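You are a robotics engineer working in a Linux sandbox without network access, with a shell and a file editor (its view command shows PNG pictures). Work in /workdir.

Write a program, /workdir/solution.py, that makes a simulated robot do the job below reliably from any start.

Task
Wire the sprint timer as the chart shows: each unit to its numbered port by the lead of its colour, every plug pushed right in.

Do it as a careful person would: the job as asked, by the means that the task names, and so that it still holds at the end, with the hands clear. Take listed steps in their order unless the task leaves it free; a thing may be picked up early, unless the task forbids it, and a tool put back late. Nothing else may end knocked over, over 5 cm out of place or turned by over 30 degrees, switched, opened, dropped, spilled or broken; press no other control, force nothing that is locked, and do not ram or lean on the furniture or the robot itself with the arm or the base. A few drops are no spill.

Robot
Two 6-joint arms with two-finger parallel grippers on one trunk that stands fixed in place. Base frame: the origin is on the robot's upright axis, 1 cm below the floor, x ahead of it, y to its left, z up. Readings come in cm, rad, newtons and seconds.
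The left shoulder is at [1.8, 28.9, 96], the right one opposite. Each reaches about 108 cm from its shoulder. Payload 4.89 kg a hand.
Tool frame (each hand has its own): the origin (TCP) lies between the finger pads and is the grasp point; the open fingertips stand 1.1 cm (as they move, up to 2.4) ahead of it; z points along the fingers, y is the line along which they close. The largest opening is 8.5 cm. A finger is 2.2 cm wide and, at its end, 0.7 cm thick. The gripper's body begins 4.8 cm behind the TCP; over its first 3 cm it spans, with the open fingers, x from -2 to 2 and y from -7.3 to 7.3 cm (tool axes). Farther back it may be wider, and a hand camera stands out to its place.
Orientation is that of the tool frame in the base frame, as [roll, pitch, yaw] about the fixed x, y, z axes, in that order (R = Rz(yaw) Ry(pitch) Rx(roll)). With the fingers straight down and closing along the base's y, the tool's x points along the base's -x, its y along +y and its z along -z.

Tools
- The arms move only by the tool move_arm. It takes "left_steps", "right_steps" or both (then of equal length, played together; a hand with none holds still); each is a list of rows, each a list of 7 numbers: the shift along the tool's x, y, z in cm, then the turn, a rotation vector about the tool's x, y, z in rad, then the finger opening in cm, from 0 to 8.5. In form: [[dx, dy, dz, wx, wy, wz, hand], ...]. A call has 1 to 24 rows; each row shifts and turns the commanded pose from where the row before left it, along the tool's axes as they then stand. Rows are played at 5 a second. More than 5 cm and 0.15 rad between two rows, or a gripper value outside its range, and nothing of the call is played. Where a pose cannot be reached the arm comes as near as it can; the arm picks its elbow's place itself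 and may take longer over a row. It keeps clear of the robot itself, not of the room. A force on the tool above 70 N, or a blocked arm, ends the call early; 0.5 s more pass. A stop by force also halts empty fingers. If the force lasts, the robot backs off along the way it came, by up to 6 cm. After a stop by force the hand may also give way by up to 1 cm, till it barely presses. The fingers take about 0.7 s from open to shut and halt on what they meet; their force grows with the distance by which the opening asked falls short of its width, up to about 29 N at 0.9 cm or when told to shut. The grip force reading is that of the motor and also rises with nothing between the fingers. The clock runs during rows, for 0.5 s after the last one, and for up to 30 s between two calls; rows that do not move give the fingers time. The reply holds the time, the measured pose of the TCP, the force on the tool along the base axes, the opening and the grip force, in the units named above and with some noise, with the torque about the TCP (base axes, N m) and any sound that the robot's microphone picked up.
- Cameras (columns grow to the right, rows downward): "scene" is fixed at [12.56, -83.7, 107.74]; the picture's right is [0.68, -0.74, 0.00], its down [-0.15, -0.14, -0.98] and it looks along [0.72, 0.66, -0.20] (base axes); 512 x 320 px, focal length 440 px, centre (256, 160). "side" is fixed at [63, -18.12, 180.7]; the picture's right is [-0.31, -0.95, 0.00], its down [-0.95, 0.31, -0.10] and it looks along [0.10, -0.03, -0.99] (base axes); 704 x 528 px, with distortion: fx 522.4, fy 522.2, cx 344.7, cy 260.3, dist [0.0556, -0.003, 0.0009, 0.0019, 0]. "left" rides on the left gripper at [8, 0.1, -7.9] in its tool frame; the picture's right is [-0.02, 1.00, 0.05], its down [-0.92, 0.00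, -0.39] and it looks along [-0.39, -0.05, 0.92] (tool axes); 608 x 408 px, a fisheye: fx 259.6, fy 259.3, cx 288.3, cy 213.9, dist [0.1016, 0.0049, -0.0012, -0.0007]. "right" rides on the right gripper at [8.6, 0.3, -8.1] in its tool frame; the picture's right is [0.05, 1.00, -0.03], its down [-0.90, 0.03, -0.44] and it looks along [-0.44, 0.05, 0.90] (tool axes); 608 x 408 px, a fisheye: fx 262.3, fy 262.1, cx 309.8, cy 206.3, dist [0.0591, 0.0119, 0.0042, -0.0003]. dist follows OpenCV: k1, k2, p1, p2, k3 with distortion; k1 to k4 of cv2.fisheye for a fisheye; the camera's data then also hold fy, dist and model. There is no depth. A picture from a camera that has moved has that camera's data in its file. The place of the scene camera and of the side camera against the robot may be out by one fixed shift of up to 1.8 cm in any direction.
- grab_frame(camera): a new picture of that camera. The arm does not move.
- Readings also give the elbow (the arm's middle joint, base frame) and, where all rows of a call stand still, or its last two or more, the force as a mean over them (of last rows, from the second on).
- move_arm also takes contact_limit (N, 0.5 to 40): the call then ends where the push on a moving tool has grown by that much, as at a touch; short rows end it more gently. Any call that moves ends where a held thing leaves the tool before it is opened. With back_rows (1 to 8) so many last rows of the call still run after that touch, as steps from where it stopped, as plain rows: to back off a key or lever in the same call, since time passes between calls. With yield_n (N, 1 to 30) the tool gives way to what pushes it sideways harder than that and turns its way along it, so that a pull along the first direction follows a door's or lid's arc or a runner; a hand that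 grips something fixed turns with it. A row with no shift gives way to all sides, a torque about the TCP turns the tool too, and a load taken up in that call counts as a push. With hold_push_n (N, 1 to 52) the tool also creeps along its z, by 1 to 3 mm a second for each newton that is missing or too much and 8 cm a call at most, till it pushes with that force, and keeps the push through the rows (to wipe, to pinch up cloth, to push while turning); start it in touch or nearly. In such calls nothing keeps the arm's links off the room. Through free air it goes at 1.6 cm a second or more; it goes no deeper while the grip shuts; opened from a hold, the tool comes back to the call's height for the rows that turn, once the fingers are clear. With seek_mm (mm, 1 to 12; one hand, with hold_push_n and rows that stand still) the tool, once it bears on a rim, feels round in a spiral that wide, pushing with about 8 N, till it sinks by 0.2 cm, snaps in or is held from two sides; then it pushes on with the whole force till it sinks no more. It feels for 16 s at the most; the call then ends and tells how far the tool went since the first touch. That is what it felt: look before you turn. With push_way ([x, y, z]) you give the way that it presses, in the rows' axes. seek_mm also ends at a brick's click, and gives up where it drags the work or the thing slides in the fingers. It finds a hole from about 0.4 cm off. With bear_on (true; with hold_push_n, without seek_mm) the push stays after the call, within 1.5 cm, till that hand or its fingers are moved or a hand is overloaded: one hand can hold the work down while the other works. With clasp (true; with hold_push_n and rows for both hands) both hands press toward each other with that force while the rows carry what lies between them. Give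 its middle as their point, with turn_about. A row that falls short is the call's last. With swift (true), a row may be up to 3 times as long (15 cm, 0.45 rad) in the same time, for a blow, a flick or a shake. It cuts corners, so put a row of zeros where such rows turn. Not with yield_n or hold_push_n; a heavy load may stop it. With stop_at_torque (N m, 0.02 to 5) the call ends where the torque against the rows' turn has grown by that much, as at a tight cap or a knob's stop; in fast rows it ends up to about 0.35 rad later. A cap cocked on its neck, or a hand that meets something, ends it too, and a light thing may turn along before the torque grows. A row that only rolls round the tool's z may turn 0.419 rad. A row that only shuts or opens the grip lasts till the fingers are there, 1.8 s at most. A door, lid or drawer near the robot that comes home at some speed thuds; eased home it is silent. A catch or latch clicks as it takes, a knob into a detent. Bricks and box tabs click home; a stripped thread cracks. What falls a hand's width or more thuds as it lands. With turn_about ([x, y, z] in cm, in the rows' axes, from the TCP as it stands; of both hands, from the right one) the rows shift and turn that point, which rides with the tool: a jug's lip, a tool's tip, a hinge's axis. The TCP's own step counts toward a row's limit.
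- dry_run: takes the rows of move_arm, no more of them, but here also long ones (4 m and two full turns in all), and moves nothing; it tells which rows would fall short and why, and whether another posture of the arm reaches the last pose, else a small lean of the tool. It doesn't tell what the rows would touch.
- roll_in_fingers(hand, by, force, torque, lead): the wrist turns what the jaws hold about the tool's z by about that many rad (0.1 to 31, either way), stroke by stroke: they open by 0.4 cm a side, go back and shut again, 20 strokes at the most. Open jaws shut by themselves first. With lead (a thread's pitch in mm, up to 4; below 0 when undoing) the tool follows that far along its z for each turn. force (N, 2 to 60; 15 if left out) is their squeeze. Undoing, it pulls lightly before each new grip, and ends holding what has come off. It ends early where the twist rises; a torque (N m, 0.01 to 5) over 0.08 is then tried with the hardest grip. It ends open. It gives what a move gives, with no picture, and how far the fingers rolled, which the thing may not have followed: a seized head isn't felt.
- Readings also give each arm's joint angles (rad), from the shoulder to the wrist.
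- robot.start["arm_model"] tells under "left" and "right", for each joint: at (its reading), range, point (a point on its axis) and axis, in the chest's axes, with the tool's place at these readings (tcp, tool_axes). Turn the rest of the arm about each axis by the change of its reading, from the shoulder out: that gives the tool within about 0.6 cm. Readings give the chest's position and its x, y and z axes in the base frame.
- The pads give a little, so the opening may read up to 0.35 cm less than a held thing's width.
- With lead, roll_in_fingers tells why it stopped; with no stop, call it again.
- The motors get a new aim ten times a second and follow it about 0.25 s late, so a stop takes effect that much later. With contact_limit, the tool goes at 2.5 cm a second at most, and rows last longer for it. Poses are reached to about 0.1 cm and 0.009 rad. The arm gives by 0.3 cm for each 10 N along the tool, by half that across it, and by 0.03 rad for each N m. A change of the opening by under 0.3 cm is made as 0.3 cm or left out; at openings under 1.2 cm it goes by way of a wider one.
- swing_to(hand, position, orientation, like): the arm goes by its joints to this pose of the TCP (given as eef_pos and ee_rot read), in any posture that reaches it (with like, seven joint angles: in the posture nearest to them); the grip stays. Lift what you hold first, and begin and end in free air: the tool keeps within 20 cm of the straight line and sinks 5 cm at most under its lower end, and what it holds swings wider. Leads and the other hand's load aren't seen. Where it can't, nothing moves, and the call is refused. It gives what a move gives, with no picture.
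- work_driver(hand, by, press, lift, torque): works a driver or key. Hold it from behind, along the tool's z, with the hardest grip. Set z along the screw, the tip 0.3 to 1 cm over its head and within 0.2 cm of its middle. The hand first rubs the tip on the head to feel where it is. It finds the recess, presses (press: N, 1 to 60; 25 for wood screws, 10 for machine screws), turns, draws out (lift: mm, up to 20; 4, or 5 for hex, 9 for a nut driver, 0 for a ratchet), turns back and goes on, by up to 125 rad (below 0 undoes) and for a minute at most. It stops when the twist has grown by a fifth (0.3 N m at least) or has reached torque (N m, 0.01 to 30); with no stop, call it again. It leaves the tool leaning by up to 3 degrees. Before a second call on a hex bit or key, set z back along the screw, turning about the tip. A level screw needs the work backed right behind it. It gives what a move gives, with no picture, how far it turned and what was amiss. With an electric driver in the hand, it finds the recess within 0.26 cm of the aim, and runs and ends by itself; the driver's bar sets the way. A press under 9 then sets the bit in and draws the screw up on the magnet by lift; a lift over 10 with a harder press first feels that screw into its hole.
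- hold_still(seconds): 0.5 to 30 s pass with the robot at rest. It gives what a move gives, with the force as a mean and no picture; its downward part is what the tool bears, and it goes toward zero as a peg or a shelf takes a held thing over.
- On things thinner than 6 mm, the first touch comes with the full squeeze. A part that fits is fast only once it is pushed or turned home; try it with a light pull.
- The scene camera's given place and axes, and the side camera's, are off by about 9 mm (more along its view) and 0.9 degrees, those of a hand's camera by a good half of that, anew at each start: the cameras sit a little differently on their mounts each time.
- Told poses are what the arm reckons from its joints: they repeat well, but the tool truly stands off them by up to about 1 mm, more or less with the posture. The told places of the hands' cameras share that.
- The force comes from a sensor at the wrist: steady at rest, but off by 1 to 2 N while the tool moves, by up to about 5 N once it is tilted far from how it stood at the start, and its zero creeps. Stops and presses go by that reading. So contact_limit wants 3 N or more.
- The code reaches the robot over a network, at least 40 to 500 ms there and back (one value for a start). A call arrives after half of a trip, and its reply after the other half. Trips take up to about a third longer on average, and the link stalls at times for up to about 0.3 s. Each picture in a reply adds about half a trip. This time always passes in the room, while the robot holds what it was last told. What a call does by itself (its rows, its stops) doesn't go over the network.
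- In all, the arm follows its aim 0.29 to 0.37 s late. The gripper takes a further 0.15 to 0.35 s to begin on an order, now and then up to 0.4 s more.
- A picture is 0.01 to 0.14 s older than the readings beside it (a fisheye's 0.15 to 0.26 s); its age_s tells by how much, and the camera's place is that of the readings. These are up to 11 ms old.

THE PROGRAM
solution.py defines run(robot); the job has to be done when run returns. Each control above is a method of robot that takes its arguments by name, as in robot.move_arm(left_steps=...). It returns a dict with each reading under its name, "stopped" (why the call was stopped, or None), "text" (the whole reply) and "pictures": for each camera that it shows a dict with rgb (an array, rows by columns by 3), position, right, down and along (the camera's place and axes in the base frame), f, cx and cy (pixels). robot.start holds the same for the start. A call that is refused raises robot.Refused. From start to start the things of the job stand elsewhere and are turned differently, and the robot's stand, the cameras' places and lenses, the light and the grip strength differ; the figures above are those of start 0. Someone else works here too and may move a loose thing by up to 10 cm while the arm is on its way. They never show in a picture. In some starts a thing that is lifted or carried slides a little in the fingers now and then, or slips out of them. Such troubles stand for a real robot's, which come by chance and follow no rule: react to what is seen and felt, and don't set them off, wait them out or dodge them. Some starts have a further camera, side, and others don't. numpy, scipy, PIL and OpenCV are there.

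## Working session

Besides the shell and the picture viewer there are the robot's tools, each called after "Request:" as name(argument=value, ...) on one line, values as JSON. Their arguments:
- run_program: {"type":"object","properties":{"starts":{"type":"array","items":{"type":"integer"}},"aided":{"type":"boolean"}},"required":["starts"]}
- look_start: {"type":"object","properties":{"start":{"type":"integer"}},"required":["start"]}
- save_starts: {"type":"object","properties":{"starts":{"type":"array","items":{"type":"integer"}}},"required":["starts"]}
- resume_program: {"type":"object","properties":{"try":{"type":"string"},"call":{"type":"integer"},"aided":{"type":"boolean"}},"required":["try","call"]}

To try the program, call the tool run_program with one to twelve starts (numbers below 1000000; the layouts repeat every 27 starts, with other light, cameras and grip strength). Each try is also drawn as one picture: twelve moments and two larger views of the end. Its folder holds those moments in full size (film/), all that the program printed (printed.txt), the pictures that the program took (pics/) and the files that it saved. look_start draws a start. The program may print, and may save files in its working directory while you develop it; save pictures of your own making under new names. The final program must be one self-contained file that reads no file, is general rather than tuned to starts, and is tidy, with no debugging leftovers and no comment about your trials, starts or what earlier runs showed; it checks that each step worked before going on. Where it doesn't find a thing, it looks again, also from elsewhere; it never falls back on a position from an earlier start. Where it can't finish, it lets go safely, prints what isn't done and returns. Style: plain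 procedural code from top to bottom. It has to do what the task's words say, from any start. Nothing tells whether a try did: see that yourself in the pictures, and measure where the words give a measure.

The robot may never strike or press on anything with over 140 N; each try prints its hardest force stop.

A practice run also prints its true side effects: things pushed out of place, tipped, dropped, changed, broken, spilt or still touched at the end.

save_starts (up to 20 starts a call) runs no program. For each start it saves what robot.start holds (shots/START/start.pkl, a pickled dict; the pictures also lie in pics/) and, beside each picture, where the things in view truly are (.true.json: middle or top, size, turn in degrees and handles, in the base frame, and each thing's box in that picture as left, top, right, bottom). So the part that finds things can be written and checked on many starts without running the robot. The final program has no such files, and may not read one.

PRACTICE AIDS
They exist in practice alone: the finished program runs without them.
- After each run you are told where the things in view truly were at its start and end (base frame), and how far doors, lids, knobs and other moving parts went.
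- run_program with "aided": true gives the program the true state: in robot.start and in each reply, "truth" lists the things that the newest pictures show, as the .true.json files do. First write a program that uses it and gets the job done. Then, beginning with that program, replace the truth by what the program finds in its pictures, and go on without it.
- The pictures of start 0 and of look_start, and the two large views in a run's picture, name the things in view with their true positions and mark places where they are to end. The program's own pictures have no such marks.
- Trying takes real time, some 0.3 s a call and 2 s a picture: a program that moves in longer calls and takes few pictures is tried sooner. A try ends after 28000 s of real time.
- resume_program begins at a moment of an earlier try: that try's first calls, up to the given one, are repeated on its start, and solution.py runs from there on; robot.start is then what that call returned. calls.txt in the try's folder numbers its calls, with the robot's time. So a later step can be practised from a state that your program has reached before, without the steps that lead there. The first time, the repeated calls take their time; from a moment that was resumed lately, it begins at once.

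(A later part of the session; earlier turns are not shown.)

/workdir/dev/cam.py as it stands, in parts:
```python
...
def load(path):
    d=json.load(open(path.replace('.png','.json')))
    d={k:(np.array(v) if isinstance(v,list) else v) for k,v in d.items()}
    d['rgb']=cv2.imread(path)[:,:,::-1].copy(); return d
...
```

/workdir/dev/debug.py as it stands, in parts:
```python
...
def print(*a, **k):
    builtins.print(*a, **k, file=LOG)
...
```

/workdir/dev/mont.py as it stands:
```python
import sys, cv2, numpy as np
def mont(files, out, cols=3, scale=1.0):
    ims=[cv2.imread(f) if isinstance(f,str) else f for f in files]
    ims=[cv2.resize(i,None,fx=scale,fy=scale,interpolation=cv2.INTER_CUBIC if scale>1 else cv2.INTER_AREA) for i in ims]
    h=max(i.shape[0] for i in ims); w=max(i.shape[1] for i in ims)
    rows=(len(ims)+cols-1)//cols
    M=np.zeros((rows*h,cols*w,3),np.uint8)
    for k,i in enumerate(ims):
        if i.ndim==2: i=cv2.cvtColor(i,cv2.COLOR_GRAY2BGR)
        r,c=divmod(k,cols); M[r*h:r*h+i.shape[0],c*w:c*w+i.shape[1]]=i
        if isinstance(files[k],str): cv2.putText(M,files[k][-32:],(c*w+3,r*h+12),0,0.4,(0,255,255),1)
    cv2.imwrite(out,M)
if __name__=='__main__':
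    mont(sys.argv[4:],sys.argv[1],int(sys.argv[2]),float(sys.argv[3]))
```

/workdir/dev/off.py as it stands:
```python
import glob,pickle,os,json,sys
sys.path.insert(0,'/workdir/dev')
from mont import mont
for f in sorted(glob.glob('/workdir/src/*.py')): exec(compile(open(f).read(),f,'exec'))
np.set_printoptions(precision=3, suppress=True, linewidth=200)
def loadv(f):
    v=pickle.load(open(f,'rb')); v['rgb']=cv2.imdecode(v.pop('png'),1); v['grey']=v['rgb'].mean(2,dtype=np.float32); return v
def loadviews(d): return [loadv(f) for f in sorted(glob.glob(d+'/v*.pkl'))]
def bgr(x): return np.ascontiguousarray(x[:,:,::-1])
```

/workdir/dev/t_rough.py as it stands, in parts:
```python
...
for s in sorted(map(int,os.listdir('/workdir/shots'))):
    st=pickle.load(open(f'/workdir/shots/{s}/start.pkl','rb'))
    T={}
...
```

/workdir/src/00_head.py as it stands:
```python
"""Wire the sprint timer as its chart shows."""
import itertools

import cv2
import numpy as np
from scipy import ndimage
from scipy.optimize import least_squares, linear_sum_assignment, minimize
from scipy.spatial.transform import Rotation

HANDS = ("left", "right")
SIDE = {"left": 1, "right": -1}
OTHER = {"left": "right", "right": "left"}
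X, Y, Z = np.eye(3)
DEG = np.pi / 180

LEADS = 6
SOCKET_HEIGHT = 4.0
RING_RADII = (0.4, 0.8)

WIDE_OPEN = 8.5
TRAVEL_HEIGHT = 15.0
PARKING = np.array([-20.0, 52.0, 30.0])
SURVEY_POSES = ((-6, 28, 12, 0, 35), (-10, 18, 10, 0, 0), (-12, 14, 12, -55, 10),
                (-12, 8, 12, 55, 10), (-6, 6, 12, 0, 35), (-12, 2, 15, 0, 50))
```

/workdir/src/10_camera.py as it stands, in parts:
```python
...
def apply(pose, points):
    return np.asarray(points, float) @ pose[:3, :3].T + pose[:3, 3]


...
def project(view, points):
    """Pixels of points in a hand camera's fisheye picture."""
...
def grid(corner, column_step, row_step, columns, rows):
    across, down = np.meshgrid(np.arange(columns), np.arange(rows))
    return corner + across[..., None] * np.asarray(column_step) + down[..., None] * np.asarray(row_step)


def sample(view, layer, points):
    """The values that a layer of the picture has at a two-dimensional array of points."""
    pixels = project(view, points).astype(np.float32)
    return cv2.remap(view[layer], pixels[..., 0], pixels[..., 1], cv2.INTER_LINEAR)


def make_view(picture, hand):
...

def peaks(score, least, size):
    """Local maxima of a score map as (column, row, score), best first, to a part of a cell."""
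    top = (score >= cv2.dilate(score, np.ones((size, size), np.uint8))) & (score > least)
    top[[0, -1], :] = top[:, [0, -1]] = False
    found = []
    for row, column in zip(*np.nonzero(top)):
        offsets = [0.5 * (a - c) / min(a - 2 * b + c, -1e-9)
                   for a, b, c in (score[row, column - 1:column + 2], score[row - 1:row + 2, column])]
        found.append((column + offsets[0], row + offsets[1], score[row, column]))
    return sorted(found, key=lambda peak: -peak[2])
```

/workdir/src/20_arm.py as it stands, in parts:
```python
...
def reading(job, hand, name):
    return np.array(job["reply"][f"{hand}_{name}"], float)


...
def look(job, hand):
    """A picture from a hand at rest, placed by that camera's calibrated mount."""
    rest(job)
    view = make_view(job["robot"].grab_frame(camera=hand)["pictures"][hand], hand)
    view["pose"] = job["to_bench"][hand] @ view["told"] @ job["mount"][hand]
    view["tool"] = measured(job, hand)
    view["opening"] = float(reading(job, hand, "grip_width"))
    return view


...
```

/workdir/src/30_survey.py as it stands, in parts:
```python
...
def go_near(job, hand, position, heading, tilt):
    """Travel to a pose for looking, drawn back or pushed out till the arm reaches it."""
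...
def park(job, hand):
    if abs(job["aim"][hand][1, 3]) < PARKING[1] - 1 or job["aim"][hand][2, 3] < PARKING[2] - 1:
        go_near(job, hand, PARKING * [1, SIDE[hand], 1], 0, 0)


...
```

View /tmp/a.png

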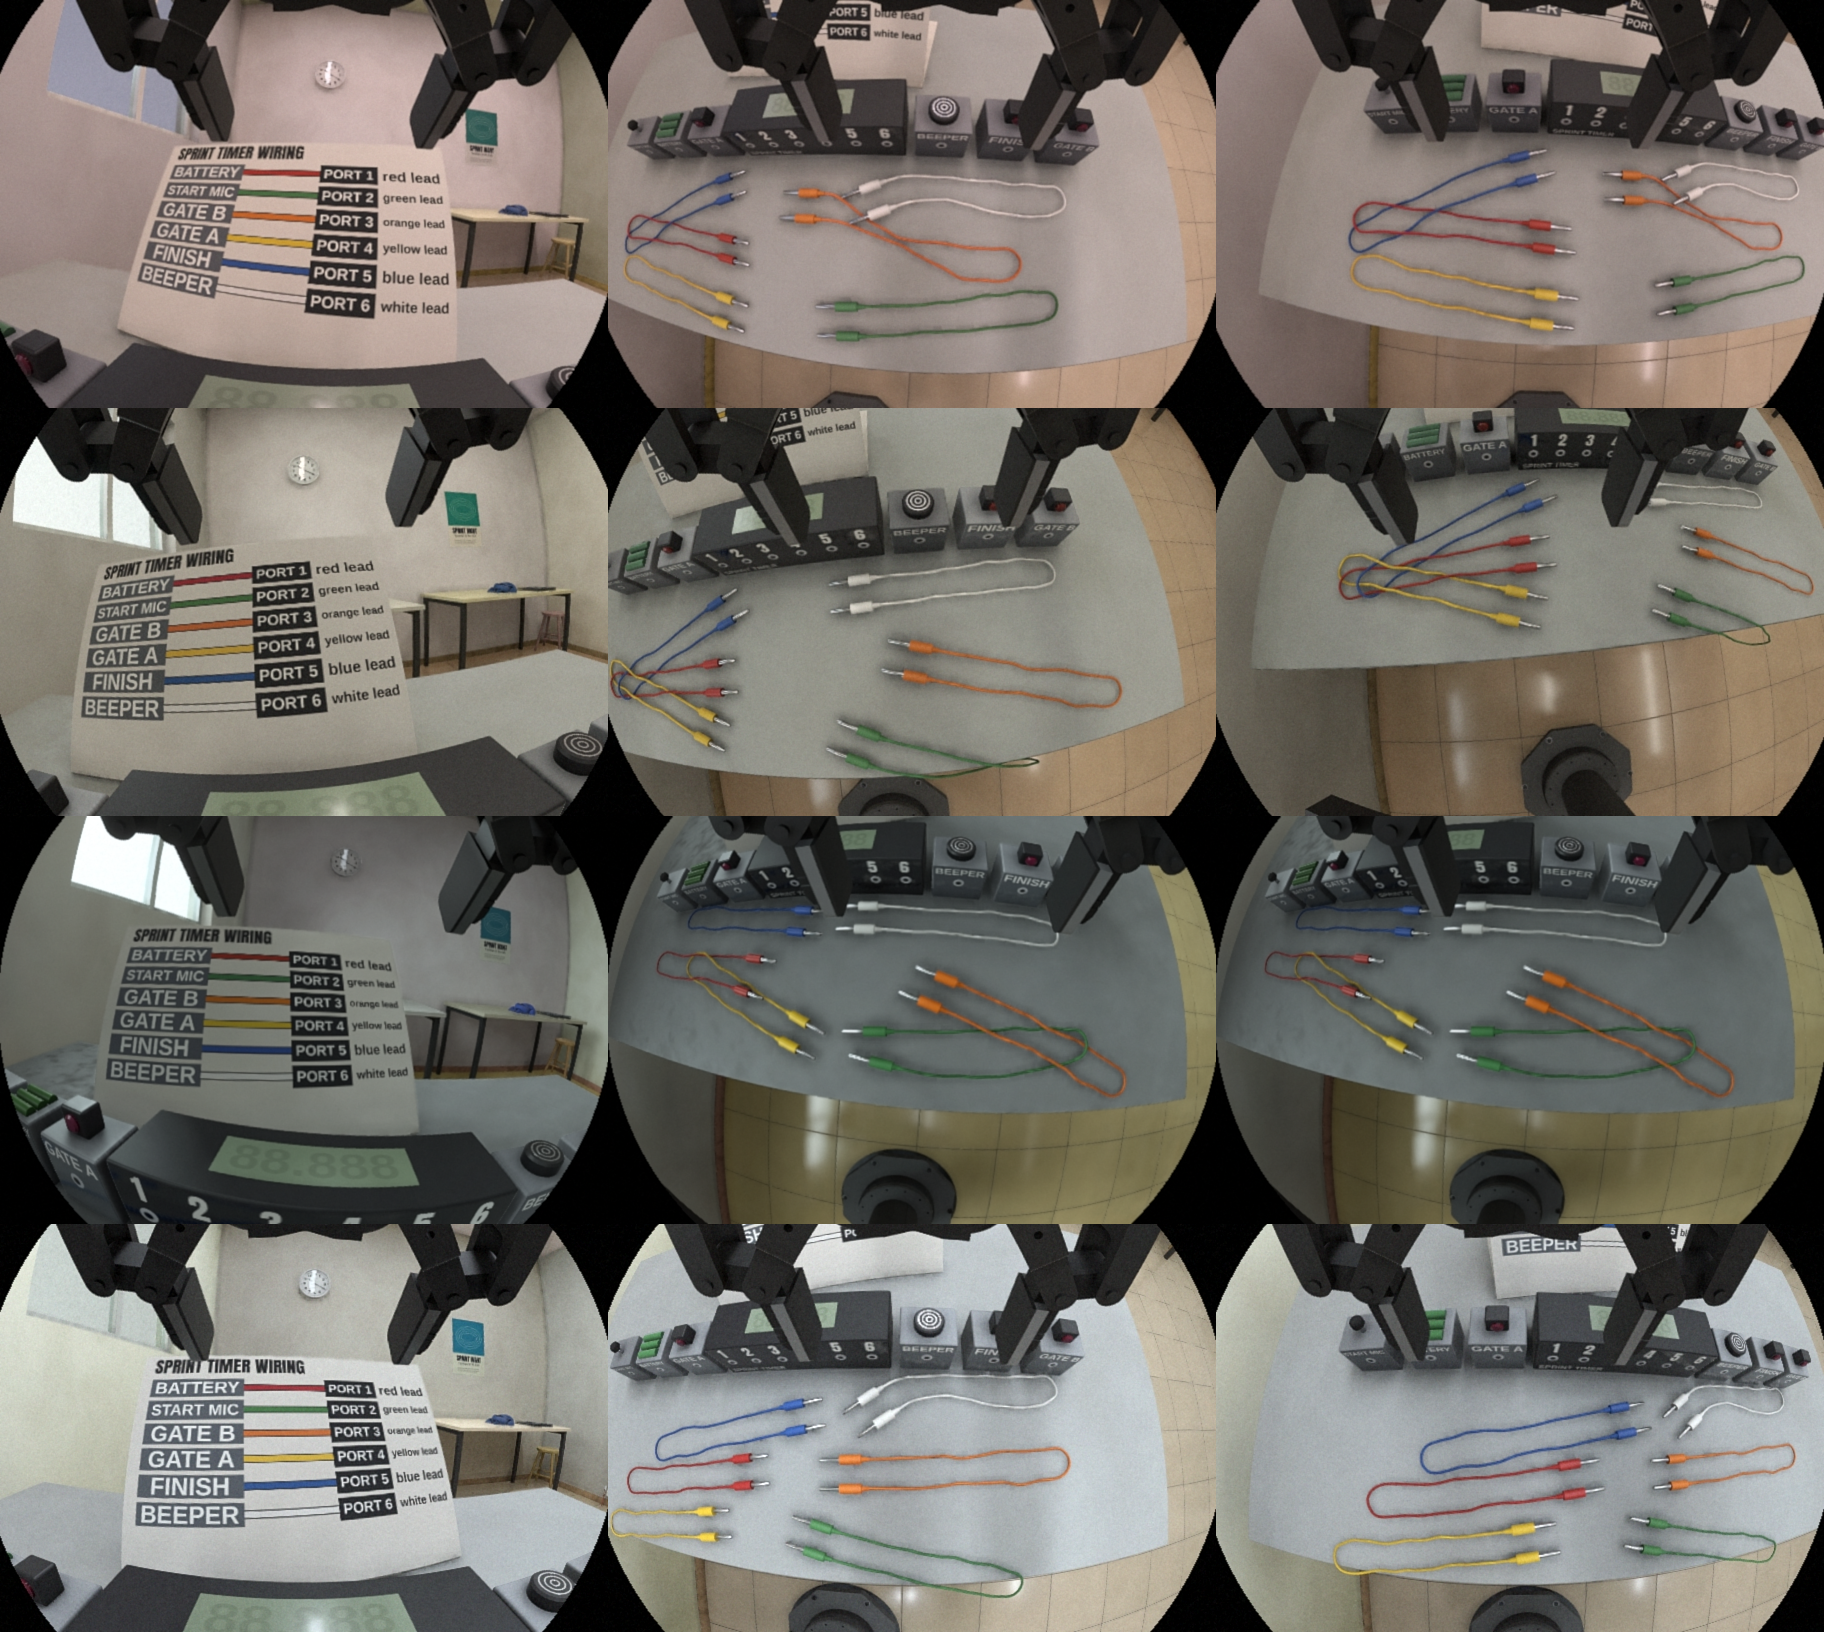

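```bash
cd /workdir/dev && cat > t1.py <<'E'
from off import *
ims=[]
for s in (0,4,9,16,20,22,23):
    vs=loadviews(f'../runs/008_start{s}')
    for k in (-6,-4,-2):
        ims.append(bgr(vs[k]['rgb'][::-1,::-1][190:370,220:400]))
mont(ims,'/tmp/a.png',6,1.6)
print(vs[-1]['truth'][:3])
E
python t1.py
```

```text
[{'name': 'green lead', 'centre': [59.5, -29.1, 73.6], 'corners': [[55.9, -15.4, 74.0], [59.1, -41.7, 73.5], [62.2, -41.5, 73.5], [60.0, -15.0, 74.0]], 'top_z': 74.0}, {'name': 'green plug', 'centre': [55.6, -12.1, 74.0], 'size': [1.4, 1.4, 7.0], 'yaw': 6.0, 'tilt': 90, 'foot_top_z': [73.2, 74.7]}, {'name': 'green plug', 'centre': [59.6, -11.7, 74.0], 'size': [1.4, 1.4, 7.0], 'yaw': 6.0, 'tilt': 90, 'foot_top_z': [73.3, 74.7]}]
```

View /tmp/a.png

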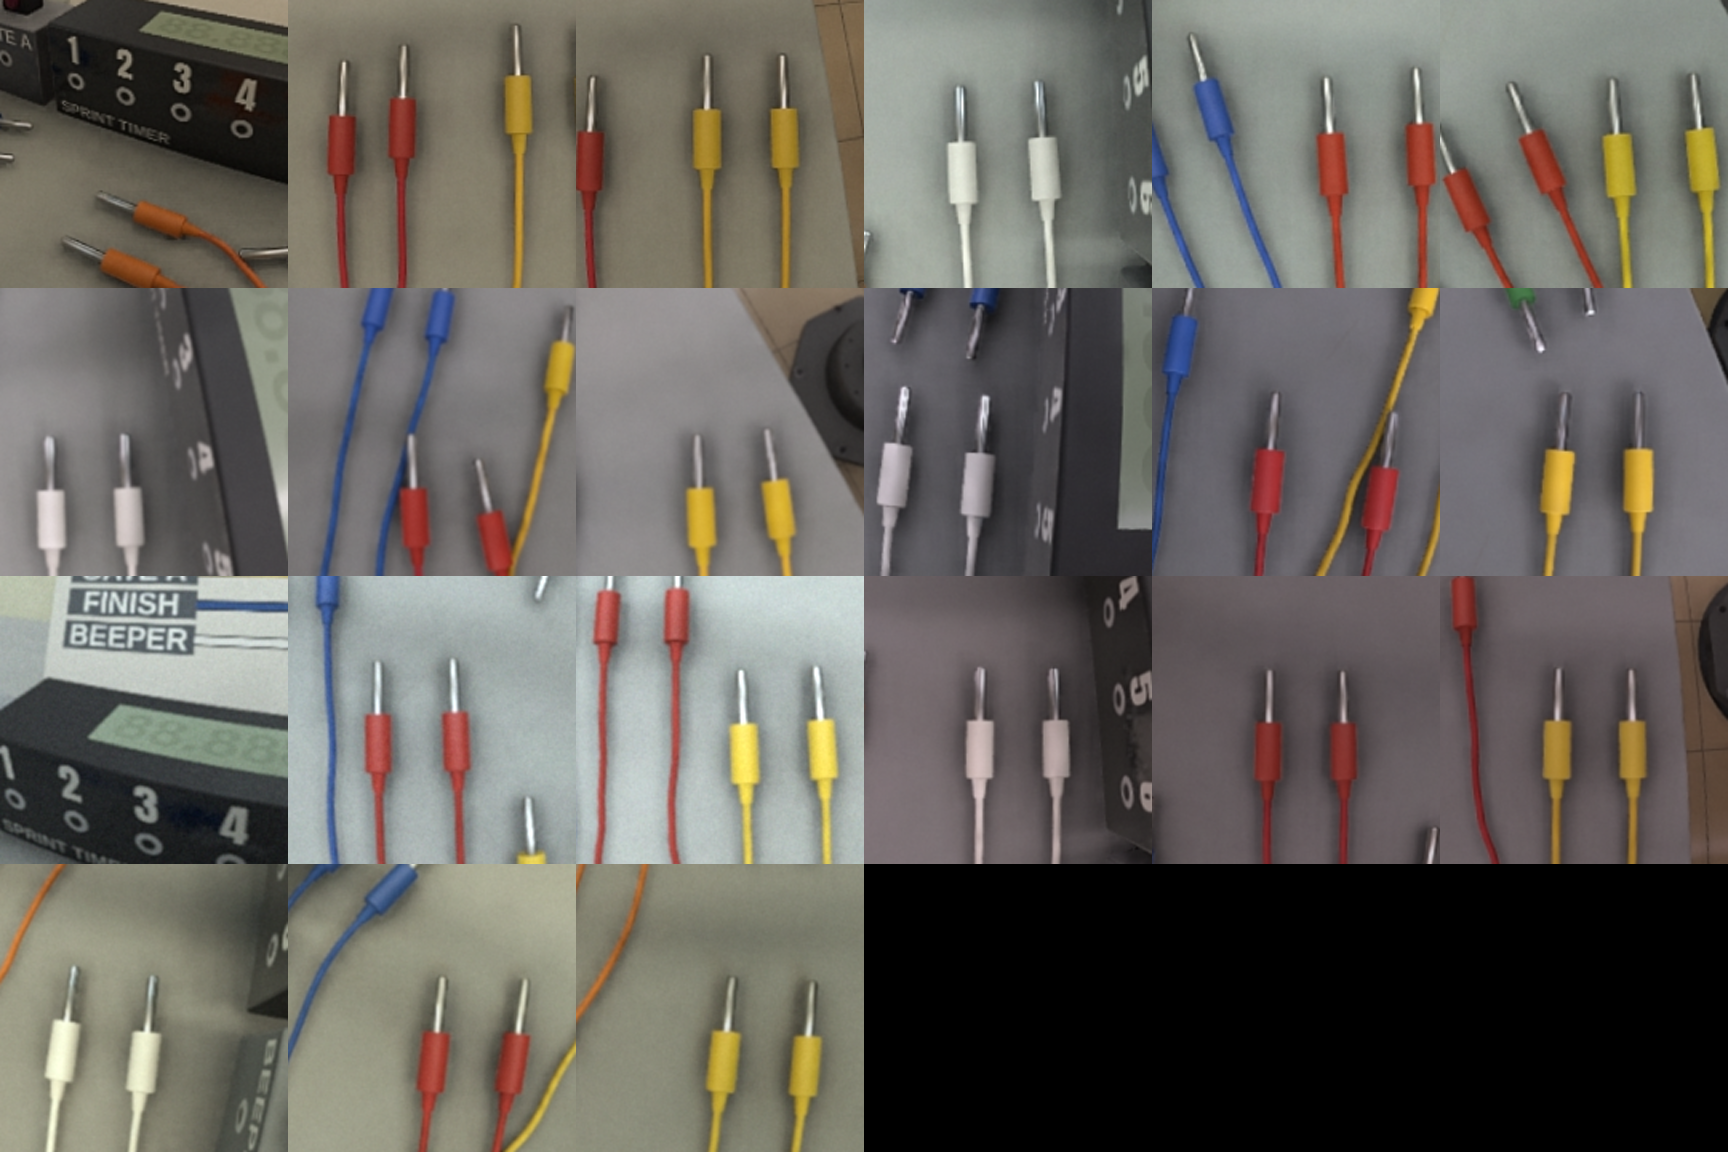

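```bash
cd /workdir && cat dev/t_grip.py | head -40; cat > src/40_chart.py <<'E'


# ---------------------------------------------------------------- reading the chart

def find_bars(picture):
    """The left and right ends of the chart's coloured lines, from the top down."""
    strength = np.hypot(*tint(picture, cv2.medianBlur(picture, 41)))
    strength *= np.ptp(picture, axis=2) > 12
    labels, count = ndimage.label(strength > 0.25)
    bars = []
    for label in range(1, count + 1):
        spots = np.argwhere(labels == label)[:, ::-1]
        if len(spots) > 100:
            spread, axes = np.linalg.eigh(np.cov(spots.T))
            half = axes[:, 1] * np.sign(axes[0, 1]) * np.sqrt(3 * spread[1])
            if half[0] > max(20, 2 * abs(half[1])) and spread[1] > 20 * spread[0]:
                bars.append([spots.mean(0) - half, spots.mean(0) + half])
    bars = np.array(sorted(bars, key=lambda bar: bar[0][1])).reshape(-1, 2, 2)
    alike = [np.abs(bars - bar)[:, :, 0].max(1) < 0.3 * (bar[1, 0] - bar[0, 0]) for bar in bars]
    return bars[max(alike, key=np.sum)] if alike else bars


def flat_chart(view):
    """The chart's rows seen squarely, each ROW high, with the lines in the middle third; or None."""
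    picture = sample(view, "rgb", grid(np.array([22.0, 35.0, 36.0]), -0.1 * Y, -0.1 * Z, 700, 380))
    bars = find_bars(picture)
    if len(bars) not in (LEADS - 1, LEADS):
        return None
    best, chart = 0.25, None
    for rows in itertools.combinations(range(LEADS), len(bars)):
        ends = np.array([(side * BAR, (row + 0.5) * ROW) for row in rows for side in (1.25, 2.25)])
        warp = cv2.findHomography(bars.reshape(-1, 2), ends)[0]
        if warp is None or np.abs(cv2.perspectiveTransform(bars, warp).reshape(-1, 2) - ends).max() > 0.2 * ROW:
            continue
        strips = cv2.warpPerspective(picture, warp, (int(3.5 * BAR), LEADS * ROW)).reshape(LEADS, ROW, -1, 3)
        paper = np.median(strips[:, :, int(1.4 * BAR):int(2.1 * BAR)])
        boxes = np.percentile(strips[:, :, int(2.35 * BAR):int(2.9 * BAR)], 45, axis=(1, 2, 3))
        if 1 - boxes.max() / paper > best:
            best, chart = 1 - boxes.max() / paper, strips
    return chart


def socket_label(views, socket, width):
    """The writing over a socket, cut out of the views that show it best."""
    points = grid(socket + [0.15, width / 2, 4.0], -0.04 * Y, -0.04 * Z, int(width / 0.04), 75)
    sharpness = []
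    for view in views:
        sight = points[37, points.shape[1] // 2] - view["pose"][:3, 3]
        sharpness.append(sight[0] / (sight @ sight) * sample(view, "clear", points).mean() ** 20)
    return sample(views[int(np.argmax(sharpness))], "grey", points)
E
python - <<'E'
import re
p='/workdir/src/10_camera.py'; s=open(p).read()
s=s.replace('''def peaks(score''','''def gripper_boxes(opening):
    """The corners of boxes, in the tool frame, that together hold the gripper and its camera."""
    half, tip = opening / 2, np.interp(opening, (3.0, 5.0, 8.5), (FINGERTIP, 2.1, 1.1))
    boxes = [((-1.1, 1.1), (half, half + 0.7), (tip - 0.7, tip)),
             ((-1.1, 1.1), (half, half + 1.3), (tip - 3.8, tip - 0.7)),
             ((-1.4, 1.4), (half, half + 2.2), (tip - 5.0, tip - 3.8)),
             ((-2.0, 2.0), (half, half + 4.0), (tip - 7.0, tip - 5.0)),
             ((-2.0, 2.0), (0.0, 7.3), (-9.0, tip - 7.0)),
             ((-5.5, 4.0), (0.0, 4.5), (-20.0, -8.5)),
             ((4.0, 9.8), (0.0, 2.5), (-12.5, -8.5))]
    corners = np.array([list(itertools.product(*box)) for box in boxes])
    return np.concatenate([corners, corners * [1, -1, 1]])


def clear_part(view, tool, opening):
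    """One where the picture shows the room, zero on the gripper and outside the lens's circle."""
    hidden = np.zeros(view["grey"].shape, np.uint8)
    for corners in gripper_boxes(opening):
        if corners[:, 2].max() > -8:
            cv2.fillConvexPoly(hidden, cv2.convexHull(project(view, apply(tool, corners)).astype(np.int32)), 1)
    rows, columns = np.indices(hidden.shape)
    hidden[np.hypot(columns - view["cx"], rows - view["cy"]) > 1.12 * view["f"]] = 1
    return 1 - cv2.dilate(hidden, np.ones((9, 9), np.uint8)).astype(np.float32)


def tint(rgb, ground):
    """How much redder and how much greener colours are than a neutral ground."""
    ratio = np.log((rgb + 12.0) / (ground + 12.0))
    return ratio[..., 0] - ratio[..., 1:].mean(-1), 0.866 * (ratio[..., 1] - ratio[..., 2])


def peaks(score''')
open(p,'w').write(s)
p='/workdir/src/00_head.py'; s=open(p).read()
s=s.replace("WIDE_OPEN = 8.5","ROW, BAR = 40, 120\n\nFINGERTIP = 2.42\nWIDE_OPEN = 8.5")
open(p,'w').write(s)
p='/workdir/src/20_arm.py'; s=open(p).read()
s=s.replace('''    view["opening"] = float(reading(job, hand, "grip_width"))
''','''    view["opening"] = float(reading(job, hand, "grip_width"))
    view["clear"] = clear_part(view, view["tool"], view["opening"])
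''')
open(p,'w').write(s)
p='/workdir/dev/off.py'; s=open(p).read()
s+='''
def load008(s):
    d=f'/workdir/runs/008_start{s}'; vs=loadviews(d); cal=pickle.load(open(d+'/cal.pkl','rb'))
    for v in vs:
        v['clear']=clear_part(v,v['tool'],v['opening'])
        if v['id'] in cal['poses']: v['pose']=cal['poses'][v['id']]
    return vs,[v for v in vs if v['id'] in cal['poses']],cal['sockets']
'''
open(p,'w').write(s)
E
cd dev && cat > t1.py <<'E'
from off import *
ims=[];labs=[];masks=[]
for s in (0,4,9,16,20,22,23):
    vs,sv,sockets=load008(s)
    for k in (-10,-7):
        c=flat_chart(vs[k]); print(s,k,c is not None)
        if c is not None: ims.append(bgr(c.reshape(LEADS*ROW,-1,3)))
    for i,so in enumerate(sockets[::-1]):
        l=socket_label(sv,so,7.6 if abs(so[1])>14 else 3.6); labs.append(cv2.normalize(l,None,0,255,cv2.NORM_MINMAX).astype(np.uint8))
    v=vs[-7 if s%2 else -10]; im=bgr(v['rgb']).copy(); im[v['clear']==0,2]+=90; masks.append(im[::-1,::-1])
mont(ims,'/tmp/a.png',4,1.0)
mont(labs,'/tmp/b.png',12,0.75)
mont(masks[:6],'/tmp/c.png',3,0.8)
E
python t1.py
```

```text
from off import *
import cam
m,P,h=pickle.load(open('/workdir/runs/005_start2/cal.pkl','rb'))
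def gridded(im,x0,z0,c):
    im=bgr(np.clip(255*(im/255.)**0.55,0,255).astype(np.uint8))
    for k in range(-30,30,2):
        a=int((k-x0)/c); b=int((k-z0)/c)
        cv2.line(im,(a,0),(a,2000),(0,160,0) if k else (0,0,255),1); cv2.line(im,(0,b),(2000,b),(0,160,0) if k else (0,0,255),1)
        cv2.putText(im,str(k),(a+2,12),0,0.45,(0,255,255)); cv2.putText(im,str(k),(2,b-2),0,0.45,(0,255,255))
    return im
ims=[]
d=pickle.load(open('/workdir/runs/003_start2/s011_right_other.pkl','rb'))
v=make_view(d['reply']['pictures']['right'],'right'); v['pose']=v['told']@m['right']
T=measured({'reply':d['last']},'left')
c=0.035
ims.append(gridded(sample(v,'rgb',apply(T,grid(np.array([-9,0,-15]),[c,0,0],[0,0,c],660,540))),-9,-15,c))
v=loadv('/workdir/runs/006_start2/v005.pkl'); T=hand_pose([64.75,3.92,82.45],-83.2*DEG)
ims.append(gridded(sample(v,'rgb',apply(T,grid(np.array([-1,-9,-15]),[0,c,0],[0,0,c],560,540))),-9,-15,c))
v=loadv('/workdir/runs/006_start2/v007.pkl'); T=hand_pose([73.23,7.23,79.76],-0.7*DEG)
ims.append(gridded(sample(v,'rgb',apply(T,grid(np.array([-9,0,-15]),[c,0,0],[0,0,c],660,540))),-9,-15,c))
c=0.015
for f,(x,y,yaw) in [('006_start2/v002',(70.5,11.6,-150)),('006_start2/v008',(70.5,11.6,-150)),('006_start2/v006',(69.7,-5.5,-4))]:
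    v=loadv(f'/workdir/runs/{f}.pkl'); a=flat((yaw+90)*DEG); b=np.cross(Z,a)
    ims.append(gridded(sample(v,'rgb',grid(np.array([x,y,74.55])-5*a-3*b,a*c,b*c,660,400)),-5,-3,c))
mont(ims,'/tmp/a.png',3)
0 -10 True
0 -7 True
4 -10 True
4 -7 True
9 -10 True
9 -7 True
16 -10 True
16 -7 True
20 -10 True
20 -7 True
22 -10 True
22 -7 True
23 -10 True
23 -7 True
```

View /tmp/a.png

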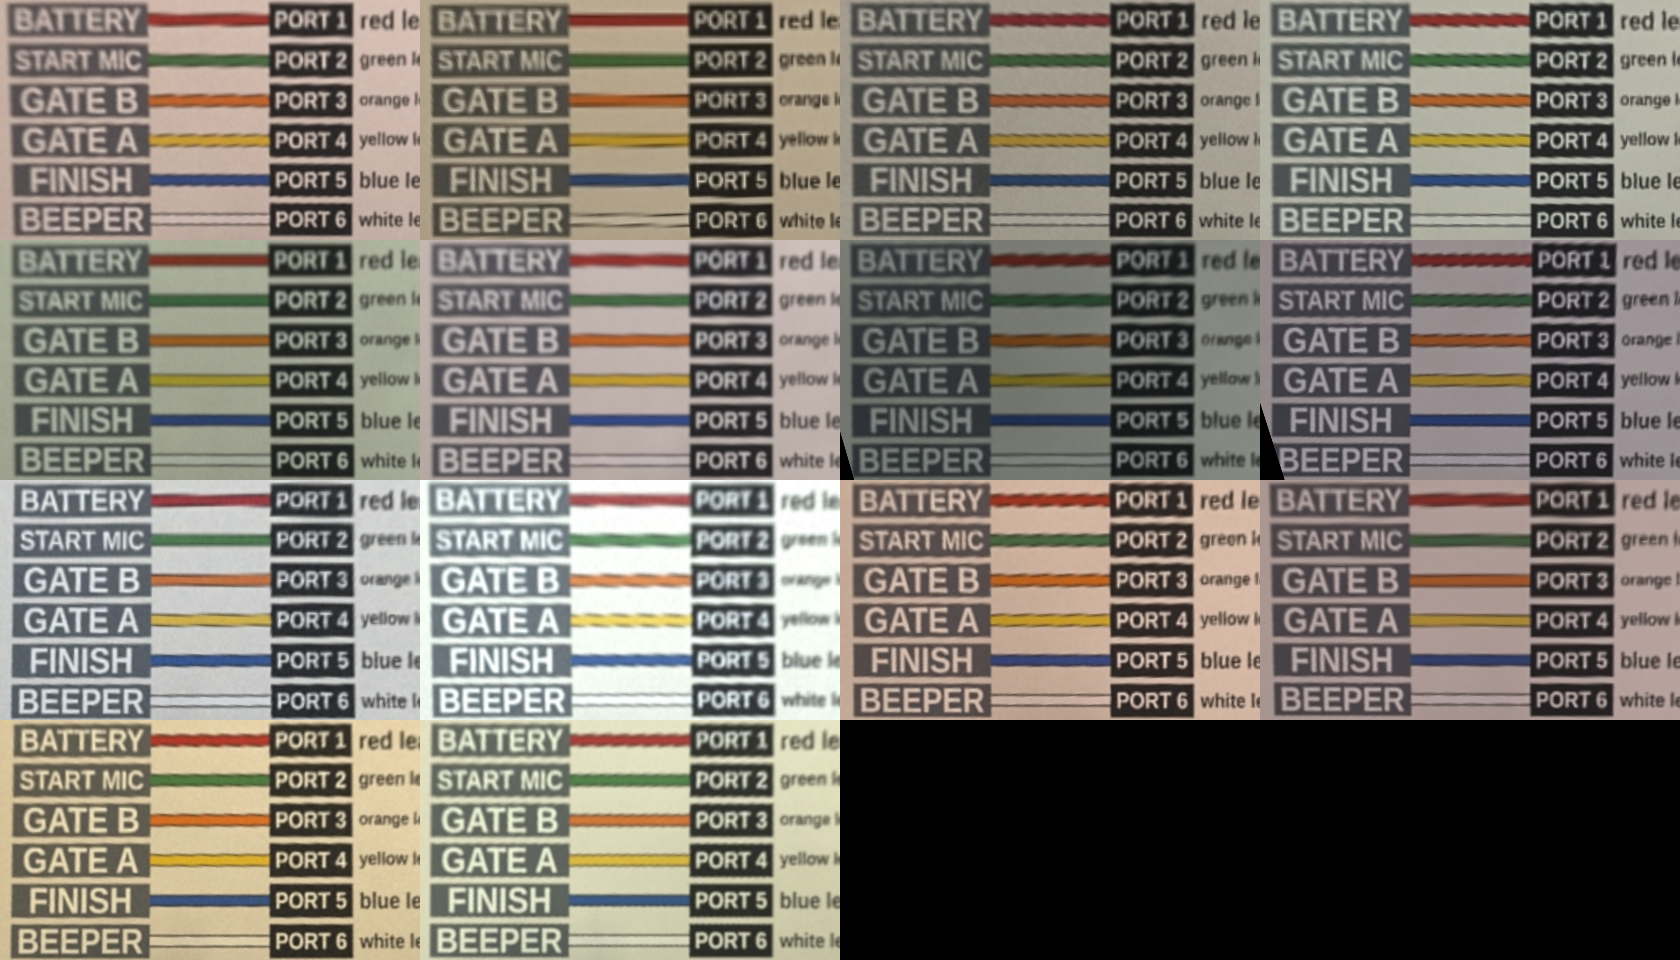

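View /tmp/b.png

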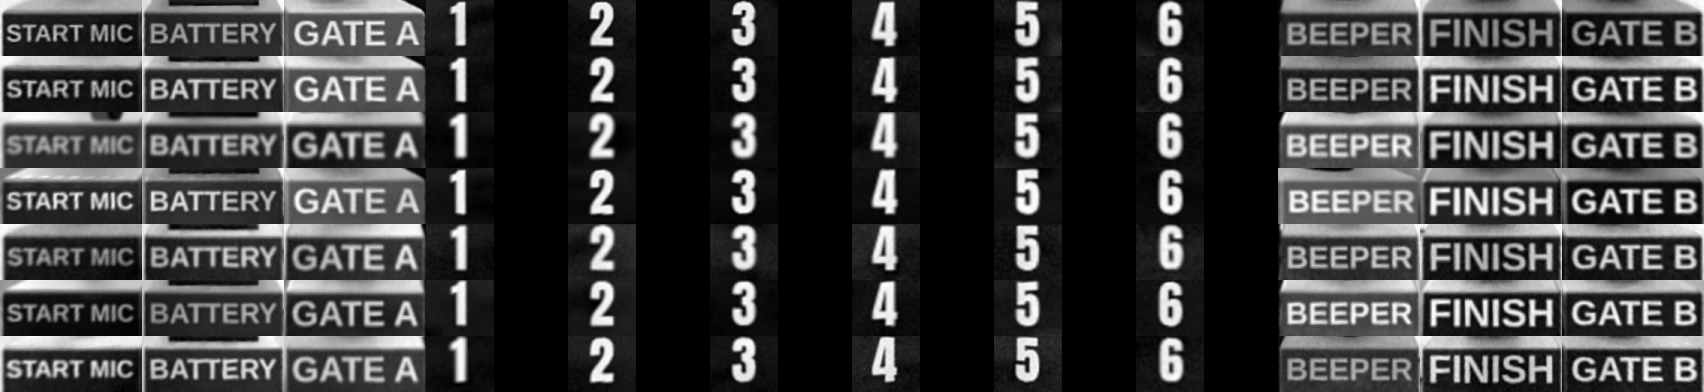

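View /tmp/c.png

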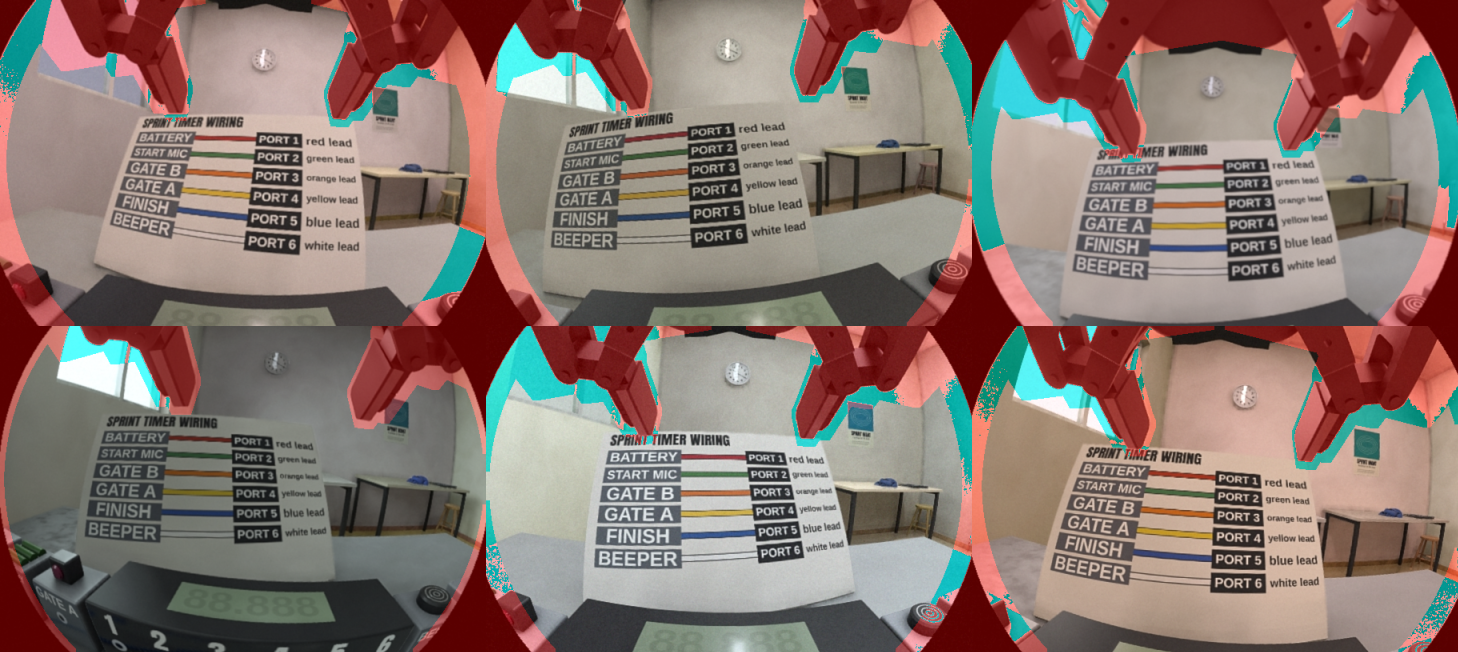

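```bash
cd /workdir && python - <<'E'
p='/workdir/src/40_chart.py'; s=open(p).read()
s=s[:s.index('def socket_label')]+'''def socket_label(views, socket, width, top):
    """The writing over a socket, cut out of the view that shows it best."""
    points = grid(socket + [0.15, width / 2, top], -0.04 * Y, -0.04 * Z, int(width / 0.04), int((top - 1.45) / 0.04))
    sights = [points.mean((0, 1)) - view["pose"][:3, 3] for view in views]
    detail = [sight[0] / (sight @ sight) * sample(view, "clear", points).mean() ** 20
              for view, sight in zip(views, sights)]
    return sample(views[int(np.argmax(detail))], "grey", points)


def likeness(strips, labels, widths, heights):
    """How well each label is found in each strip of the chart, at the size that suits best."""
    scores = np.zeros((len(strips), len(labels)))
    for (column, label), size in itertools.product(enumerate(labels), itertools.product(widths, heights)):
        pattern = cv2.GaussianBlur(cv2.resize(label, size, interpolation=cv2.INTER_AREA), (0, 0), 0.8)
        found = [cv2.matchTemplate(strip, pattern, cv2.TM_CCOEFF_NORMED).max() for strip in strips]
        scores[:, column] = np.maximum(scores[:, column], found)
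    return scores


def pair_off(scores):
    """The best column for each row, no column twice, and by how much that beats any other choice."""
    rows, columns = linear_sum_assignment(scores, maximize=True)
    others = []
    for barred in zip(rows, columns):
        rest_scores = scores.copy()
        rest_scores[barred] = -9
        others.append(rest_scores[linear_sum_assignment(rest_scores, maximize=True)].sum())
    return columns, scores[rows, columns].sum() - max(others)


def line_colours(chart):
    """How well each colour's name suits the line in each row of the chart."""
    lines = np.median(chart[:, :, int(1.4 * BAR):int(2.1 * BAR)], axis=2)
    red, green = tint(lines, np.median(lines, axis=1, keepdims=True))
    red, green = (part[:, ROW // 2 - 3:ROW // 2 + 4].mean(1) for part in (red, green))
    vivid = np.clip(np.hypot(red, green) / 0.3, 0, 1)
    return np.array([1 - vivid if hue is None else vivid * np.cos(np.arctan2(green, red) - hue * DEG)
                     for hue in HUES.values()]).T


def read_chart(job, views, sockets):
    """For each colour the two sockets that its lead joins; None if the chart can't be read."""
    order = np.argsort(np.abs(sockets[:, 1]))
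    ports, units = order[:LEADS], order[LEADS:]
    names = [socket_label(views, sockets[index], 7.2, 3.0) for index in units]
    numbers = [socket_label(views, sockets[index], 1.8, 4.05) for index in ports]
    evidence = []
    for (x, y, z, heading, tilt), hand in itertools.product(CHART_POSES, HANDS[::-1]):
        park(job, OTHER[hand])
        go_near(job, hand, np.array([x, y * SIDE[hand], z]), heading * SIDE[hand], tilt)
        chart = flat_chart(look(job, hand))
        if chart is None:
            continue
        grey = chart.mean(3, dtype=np.float32)
        evidence.append([line_colours(chart),
                         likeness(grey[:, :, :int(1.3 * BAR)], names, range(122, 144, 3), (27, 30, 33)),
                         likeness(grey[:, :, int(2.7 * BAR):3 * BAR], numbers, (13, 15, 17), (19, 21, 23))])
        choices, margins = zip(*(pair_off(scores) for scores in np.mean(evidence, 0)))
        if len(evidence) > 1 and min(margins) > 0.2 / len(evidence) ** 2:
            return {list(HUES)[colour]: [int(units[name]), int(ports[number])] for colour, name, number in zip(*choices)}
    return None
'''
open(p,'w').write(s)
p='/workdir/src/00_head.py'; s=open(p).read()
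s=s.replace("LEADS = 6\n",'HUES = {"red": 0, "orange": 25, "yellow": 52, "green": 115, "blue": -147, "white": None}\nLEADS = len(HUES)\n')
s+="CHART_POSES = ((4, 0, 25, 0, 60), (2, 7, 27, -12, 55), (-2, 3, 24, -5, 65), (6, 10, 28, -20, 50))\n"
open(p,'w').write(s)
E
cd dev && cat > t1.py <<'E'
from off import *
import time
for s in (0,4,9,16,20,22,23):
    vs,views,sockets=load008(s)
    order = np.argsort(np.abs(sockets[:, 1]))
    ports, units = order[:LEADS], order[LEADS:]
    names = [socket_label(views, sockets[index], 7.2, 3.0) for index in units]
    numbers = [socket_label(views, sockets[index], 1.8, 4.05) for index in ports]
    for k in (-10,-7):
        t=time.time()
        chart=flat_chart(vs[k]); grey = chart.mean(3, dtype=np.float32)
        ev=[line_colours(chart),
                         likeness(grey[:, :, :int(1.3 * BAR)], names, range(122, 144, 3), (27, 30, 33)),
                         likeness(grey[:, :, int(2.7 * BAR):3 * BAR], numbers, (13, 15, 17), (19, 21, 23))]
        ch,m=zip(*(pair_off(e) for e in ev))
        lines = np.median(chart[:, :, int(1.4 * BAR):int(2.1 * BAR)], axis=2)
        red, green = tint(lines, np.median(lines, axis=1, keepdims=True))
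        red, green = (part[:, ROW // 2 - 3:ROW // 2 + 4].mean(1) for part in (red, green))
        print(s,k,ch[0],units[ch[1]],ports[ch[2]],np.round(m,2),np.round(np.degrees(np.arctan2(green,red))),np.round(np.hypot(red,green),1),round(time.time()-t,1))
E
python t1.py
```

```text
0 -10 [0 3 1 2 4 5] [10 11  0  9  1  2] [8 7 6 5 4 3] [0.16 0.26 0.13] [   2.  128.   33.   53. -143. -145.] [0.8 0.3 0.9 0.9 0.7 0. ] 0.6
0 -7 [0 3 1 2 4 5] [10 11  0  9  1  2] [8 7 6 5 4 3] [0.17 0.27 0.08] [   3.  123.   32.   53. -144. -134.] [0.8 0.4 0.9 0.9 0.7 0. ] 0.6
4 -10 [0 3 1 2 4 5] [10 11  0  9  1  2] [8 7 6 5 4 3] [0.2  0.29 0.19] [  -8.  122.   25.   50. -147. -135.] [0.7 0.3 0.8 0.7 0.7 0. ] 0.5
4 -7 [0 3 1 2 4 5] [10 11  0  9  1  2] [8 7 6 5 4 3] [0.17 0.3  0.11] [   0.  130.   32.   53. -144. -130.] [0.8 0.4 1.  1.  0.8 0. ] 0.5
9 -10 [0 3 1 2 4 5] [10 11  0  9  1  2] [8 7 6 5 4 3] [0.15 0.24 0.15] [   9.  135.   36.   54. -139. -140.] [0.8 0.3 0.9 0.9 0.7 0. ] 0.5
9 -7 [0 3 1 2 4 5] [10 11  0  9  1  2] [8 7 6 5 4 3] [0.16 0.25 0.1 ] [   2.  129.   33.   53. -143. -134.] [0.8 0.4 1.  1.  0.7 0. ] 0.5
16 -10 [0 3 1 2 4 5] [10 11  0  9  1  2] [8 7 6 5 4 3] [0.15 0.28 0.08] [   6.  136.   34.   53. -140. -125.] [0.8 0.3 1.  0.9 0.7 0. ] 0.5
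16 -7 [0 3 1 2 4 5] [10 11  0  9  1  2] [8 7 6 5 4 3] [0.17 0.24 0.12] [   2.  131.   32.   53. -144. -137.] [0.8 0.4 0.9 0.9 0.7 0. ] 0.5
20 -10 [0 3 1 2 4 5] [10 11  0  9  1  2] [8 7 6 5 4 3] [0.19 0.26 0.09] [  -7.  123.   27.   50. -146. -146.] [0.7 0.3 0.8 0.8 0.7 0. ] 0.5
20 -7 [0 3 1 2 4 5] [10 11  0  9  1  2] [8 7 6 5 4 3] [0.18 0.24 0.09] [  -1.  127.   29.   51. -144.  -96.] [0.6 0.3 0.7 0.7 0.6 0. ] 0.5
22 -10 [0 3 1 2 4 5] [10 11  0  9  1  2] [8 7 6 5 4 3] [0.13 0.28 0.12] [  13.  136.   39.   55. -139. -129.] [0.9 0.4 1.1 1.  0.7 0. ] 0.5
22 -7 [0 3 1 2 4 5] [10 11  0  9  1  2] [8 7 6 5 4 3] [0.16 0.28 0.13] [   5.  133.   34.   54. -141. -144.] [0.7 0.3 0.8 0.8 0.7 0. ] 0.5
23 -10 [0 3 1 2 4 5] [10 11  0  9  1  2] [8 7 6 5 4 3] [0.15 0.27 0.16] [   4.  130.   35.   54. -143. -125.] [0.9 0.4 1.  1.  0.8 0. ] 0.5
23 -7 [0 3 1 2 4 5] [10 11  0  9  1  2] [8 7 6 5 4 3] [0.18 0.27 0.13] [  -4.  127.   29.   51. -145. -140.] [0.8 0.3 0.8 0.8 0.7 0. ] 0.5
```

```bash
cd /workdir/dev && cat > t1.py <<'E'
from off import *
rows=[]
for d in sorted(glob.glob('../shots/*'),key=lambda d:int(d.split('/')[-1])):
    st=pickle.load(open(d+'/start.pkl','rb'))
    for h in HANDS:
        v=make_view(st['pictures'][h],h)
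        tr=json.load(open(glob.glob(d+f'/pics/*{h}.true.json')[0]))
        tr=tr if isinstance(tr,list) else tr['things']
        L=[t for t in tr if 'lead' in t['name']]
        m=np.zeros(v['grey'].shape,np.uint8)
        for t in L:
            cv2.fillConvexPoly(m,cv2.convexHull(project(v,np.array(t['corners'])).astype(np.int32)),1)
        m=cv2.dilate(m,np.ones((25,25),np.uint8))>0
        rgb=cv2.GaussianBlur(v['rgb'].astype(np.float32),(0,0),0.6)
        w=np.median(rgb[m],0); b=rgb/w
        r=b[...,0]-b[...,1:].mean(2); g=0.866*(b[...,1]-b[...,2]); s=np.hypot(r,g); hue=np.degrees(np.arctan2(g,r))
        loc=cv2.medianBlur(v['rgb'],31)/w
        m&=(np.ptp(loc,axis=2)<0.15)&(s>0.2)
        H=np.histogram(hue[m],np.arange(-180,181,1),weights=s[m]**2)[0]; H=ndimage.gaussian_filter1d(H,1)
        rows.append((H/H.max())**0.5)
im=cv2.resize((np.array(rows)*255).astype(np.uint8),None,fx=4,fy=10,interpolation=cv2.INTER_NEAREST); im=cv2.cvtColor(im,cv2.COLOR_GRAY2BGR)
for a in range(-180,180,20):
    cv2.line(im,((a+180)*4,0),((a+180)*4,2000),(0,120,0),1); cv2.putText(im,str(a),((a+180)*4+2,12),0,0.45,(0,255,255))
cv2.imwrite('/tmp/a.png',im)
E
python t1.py
```

```text
(no output)
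```

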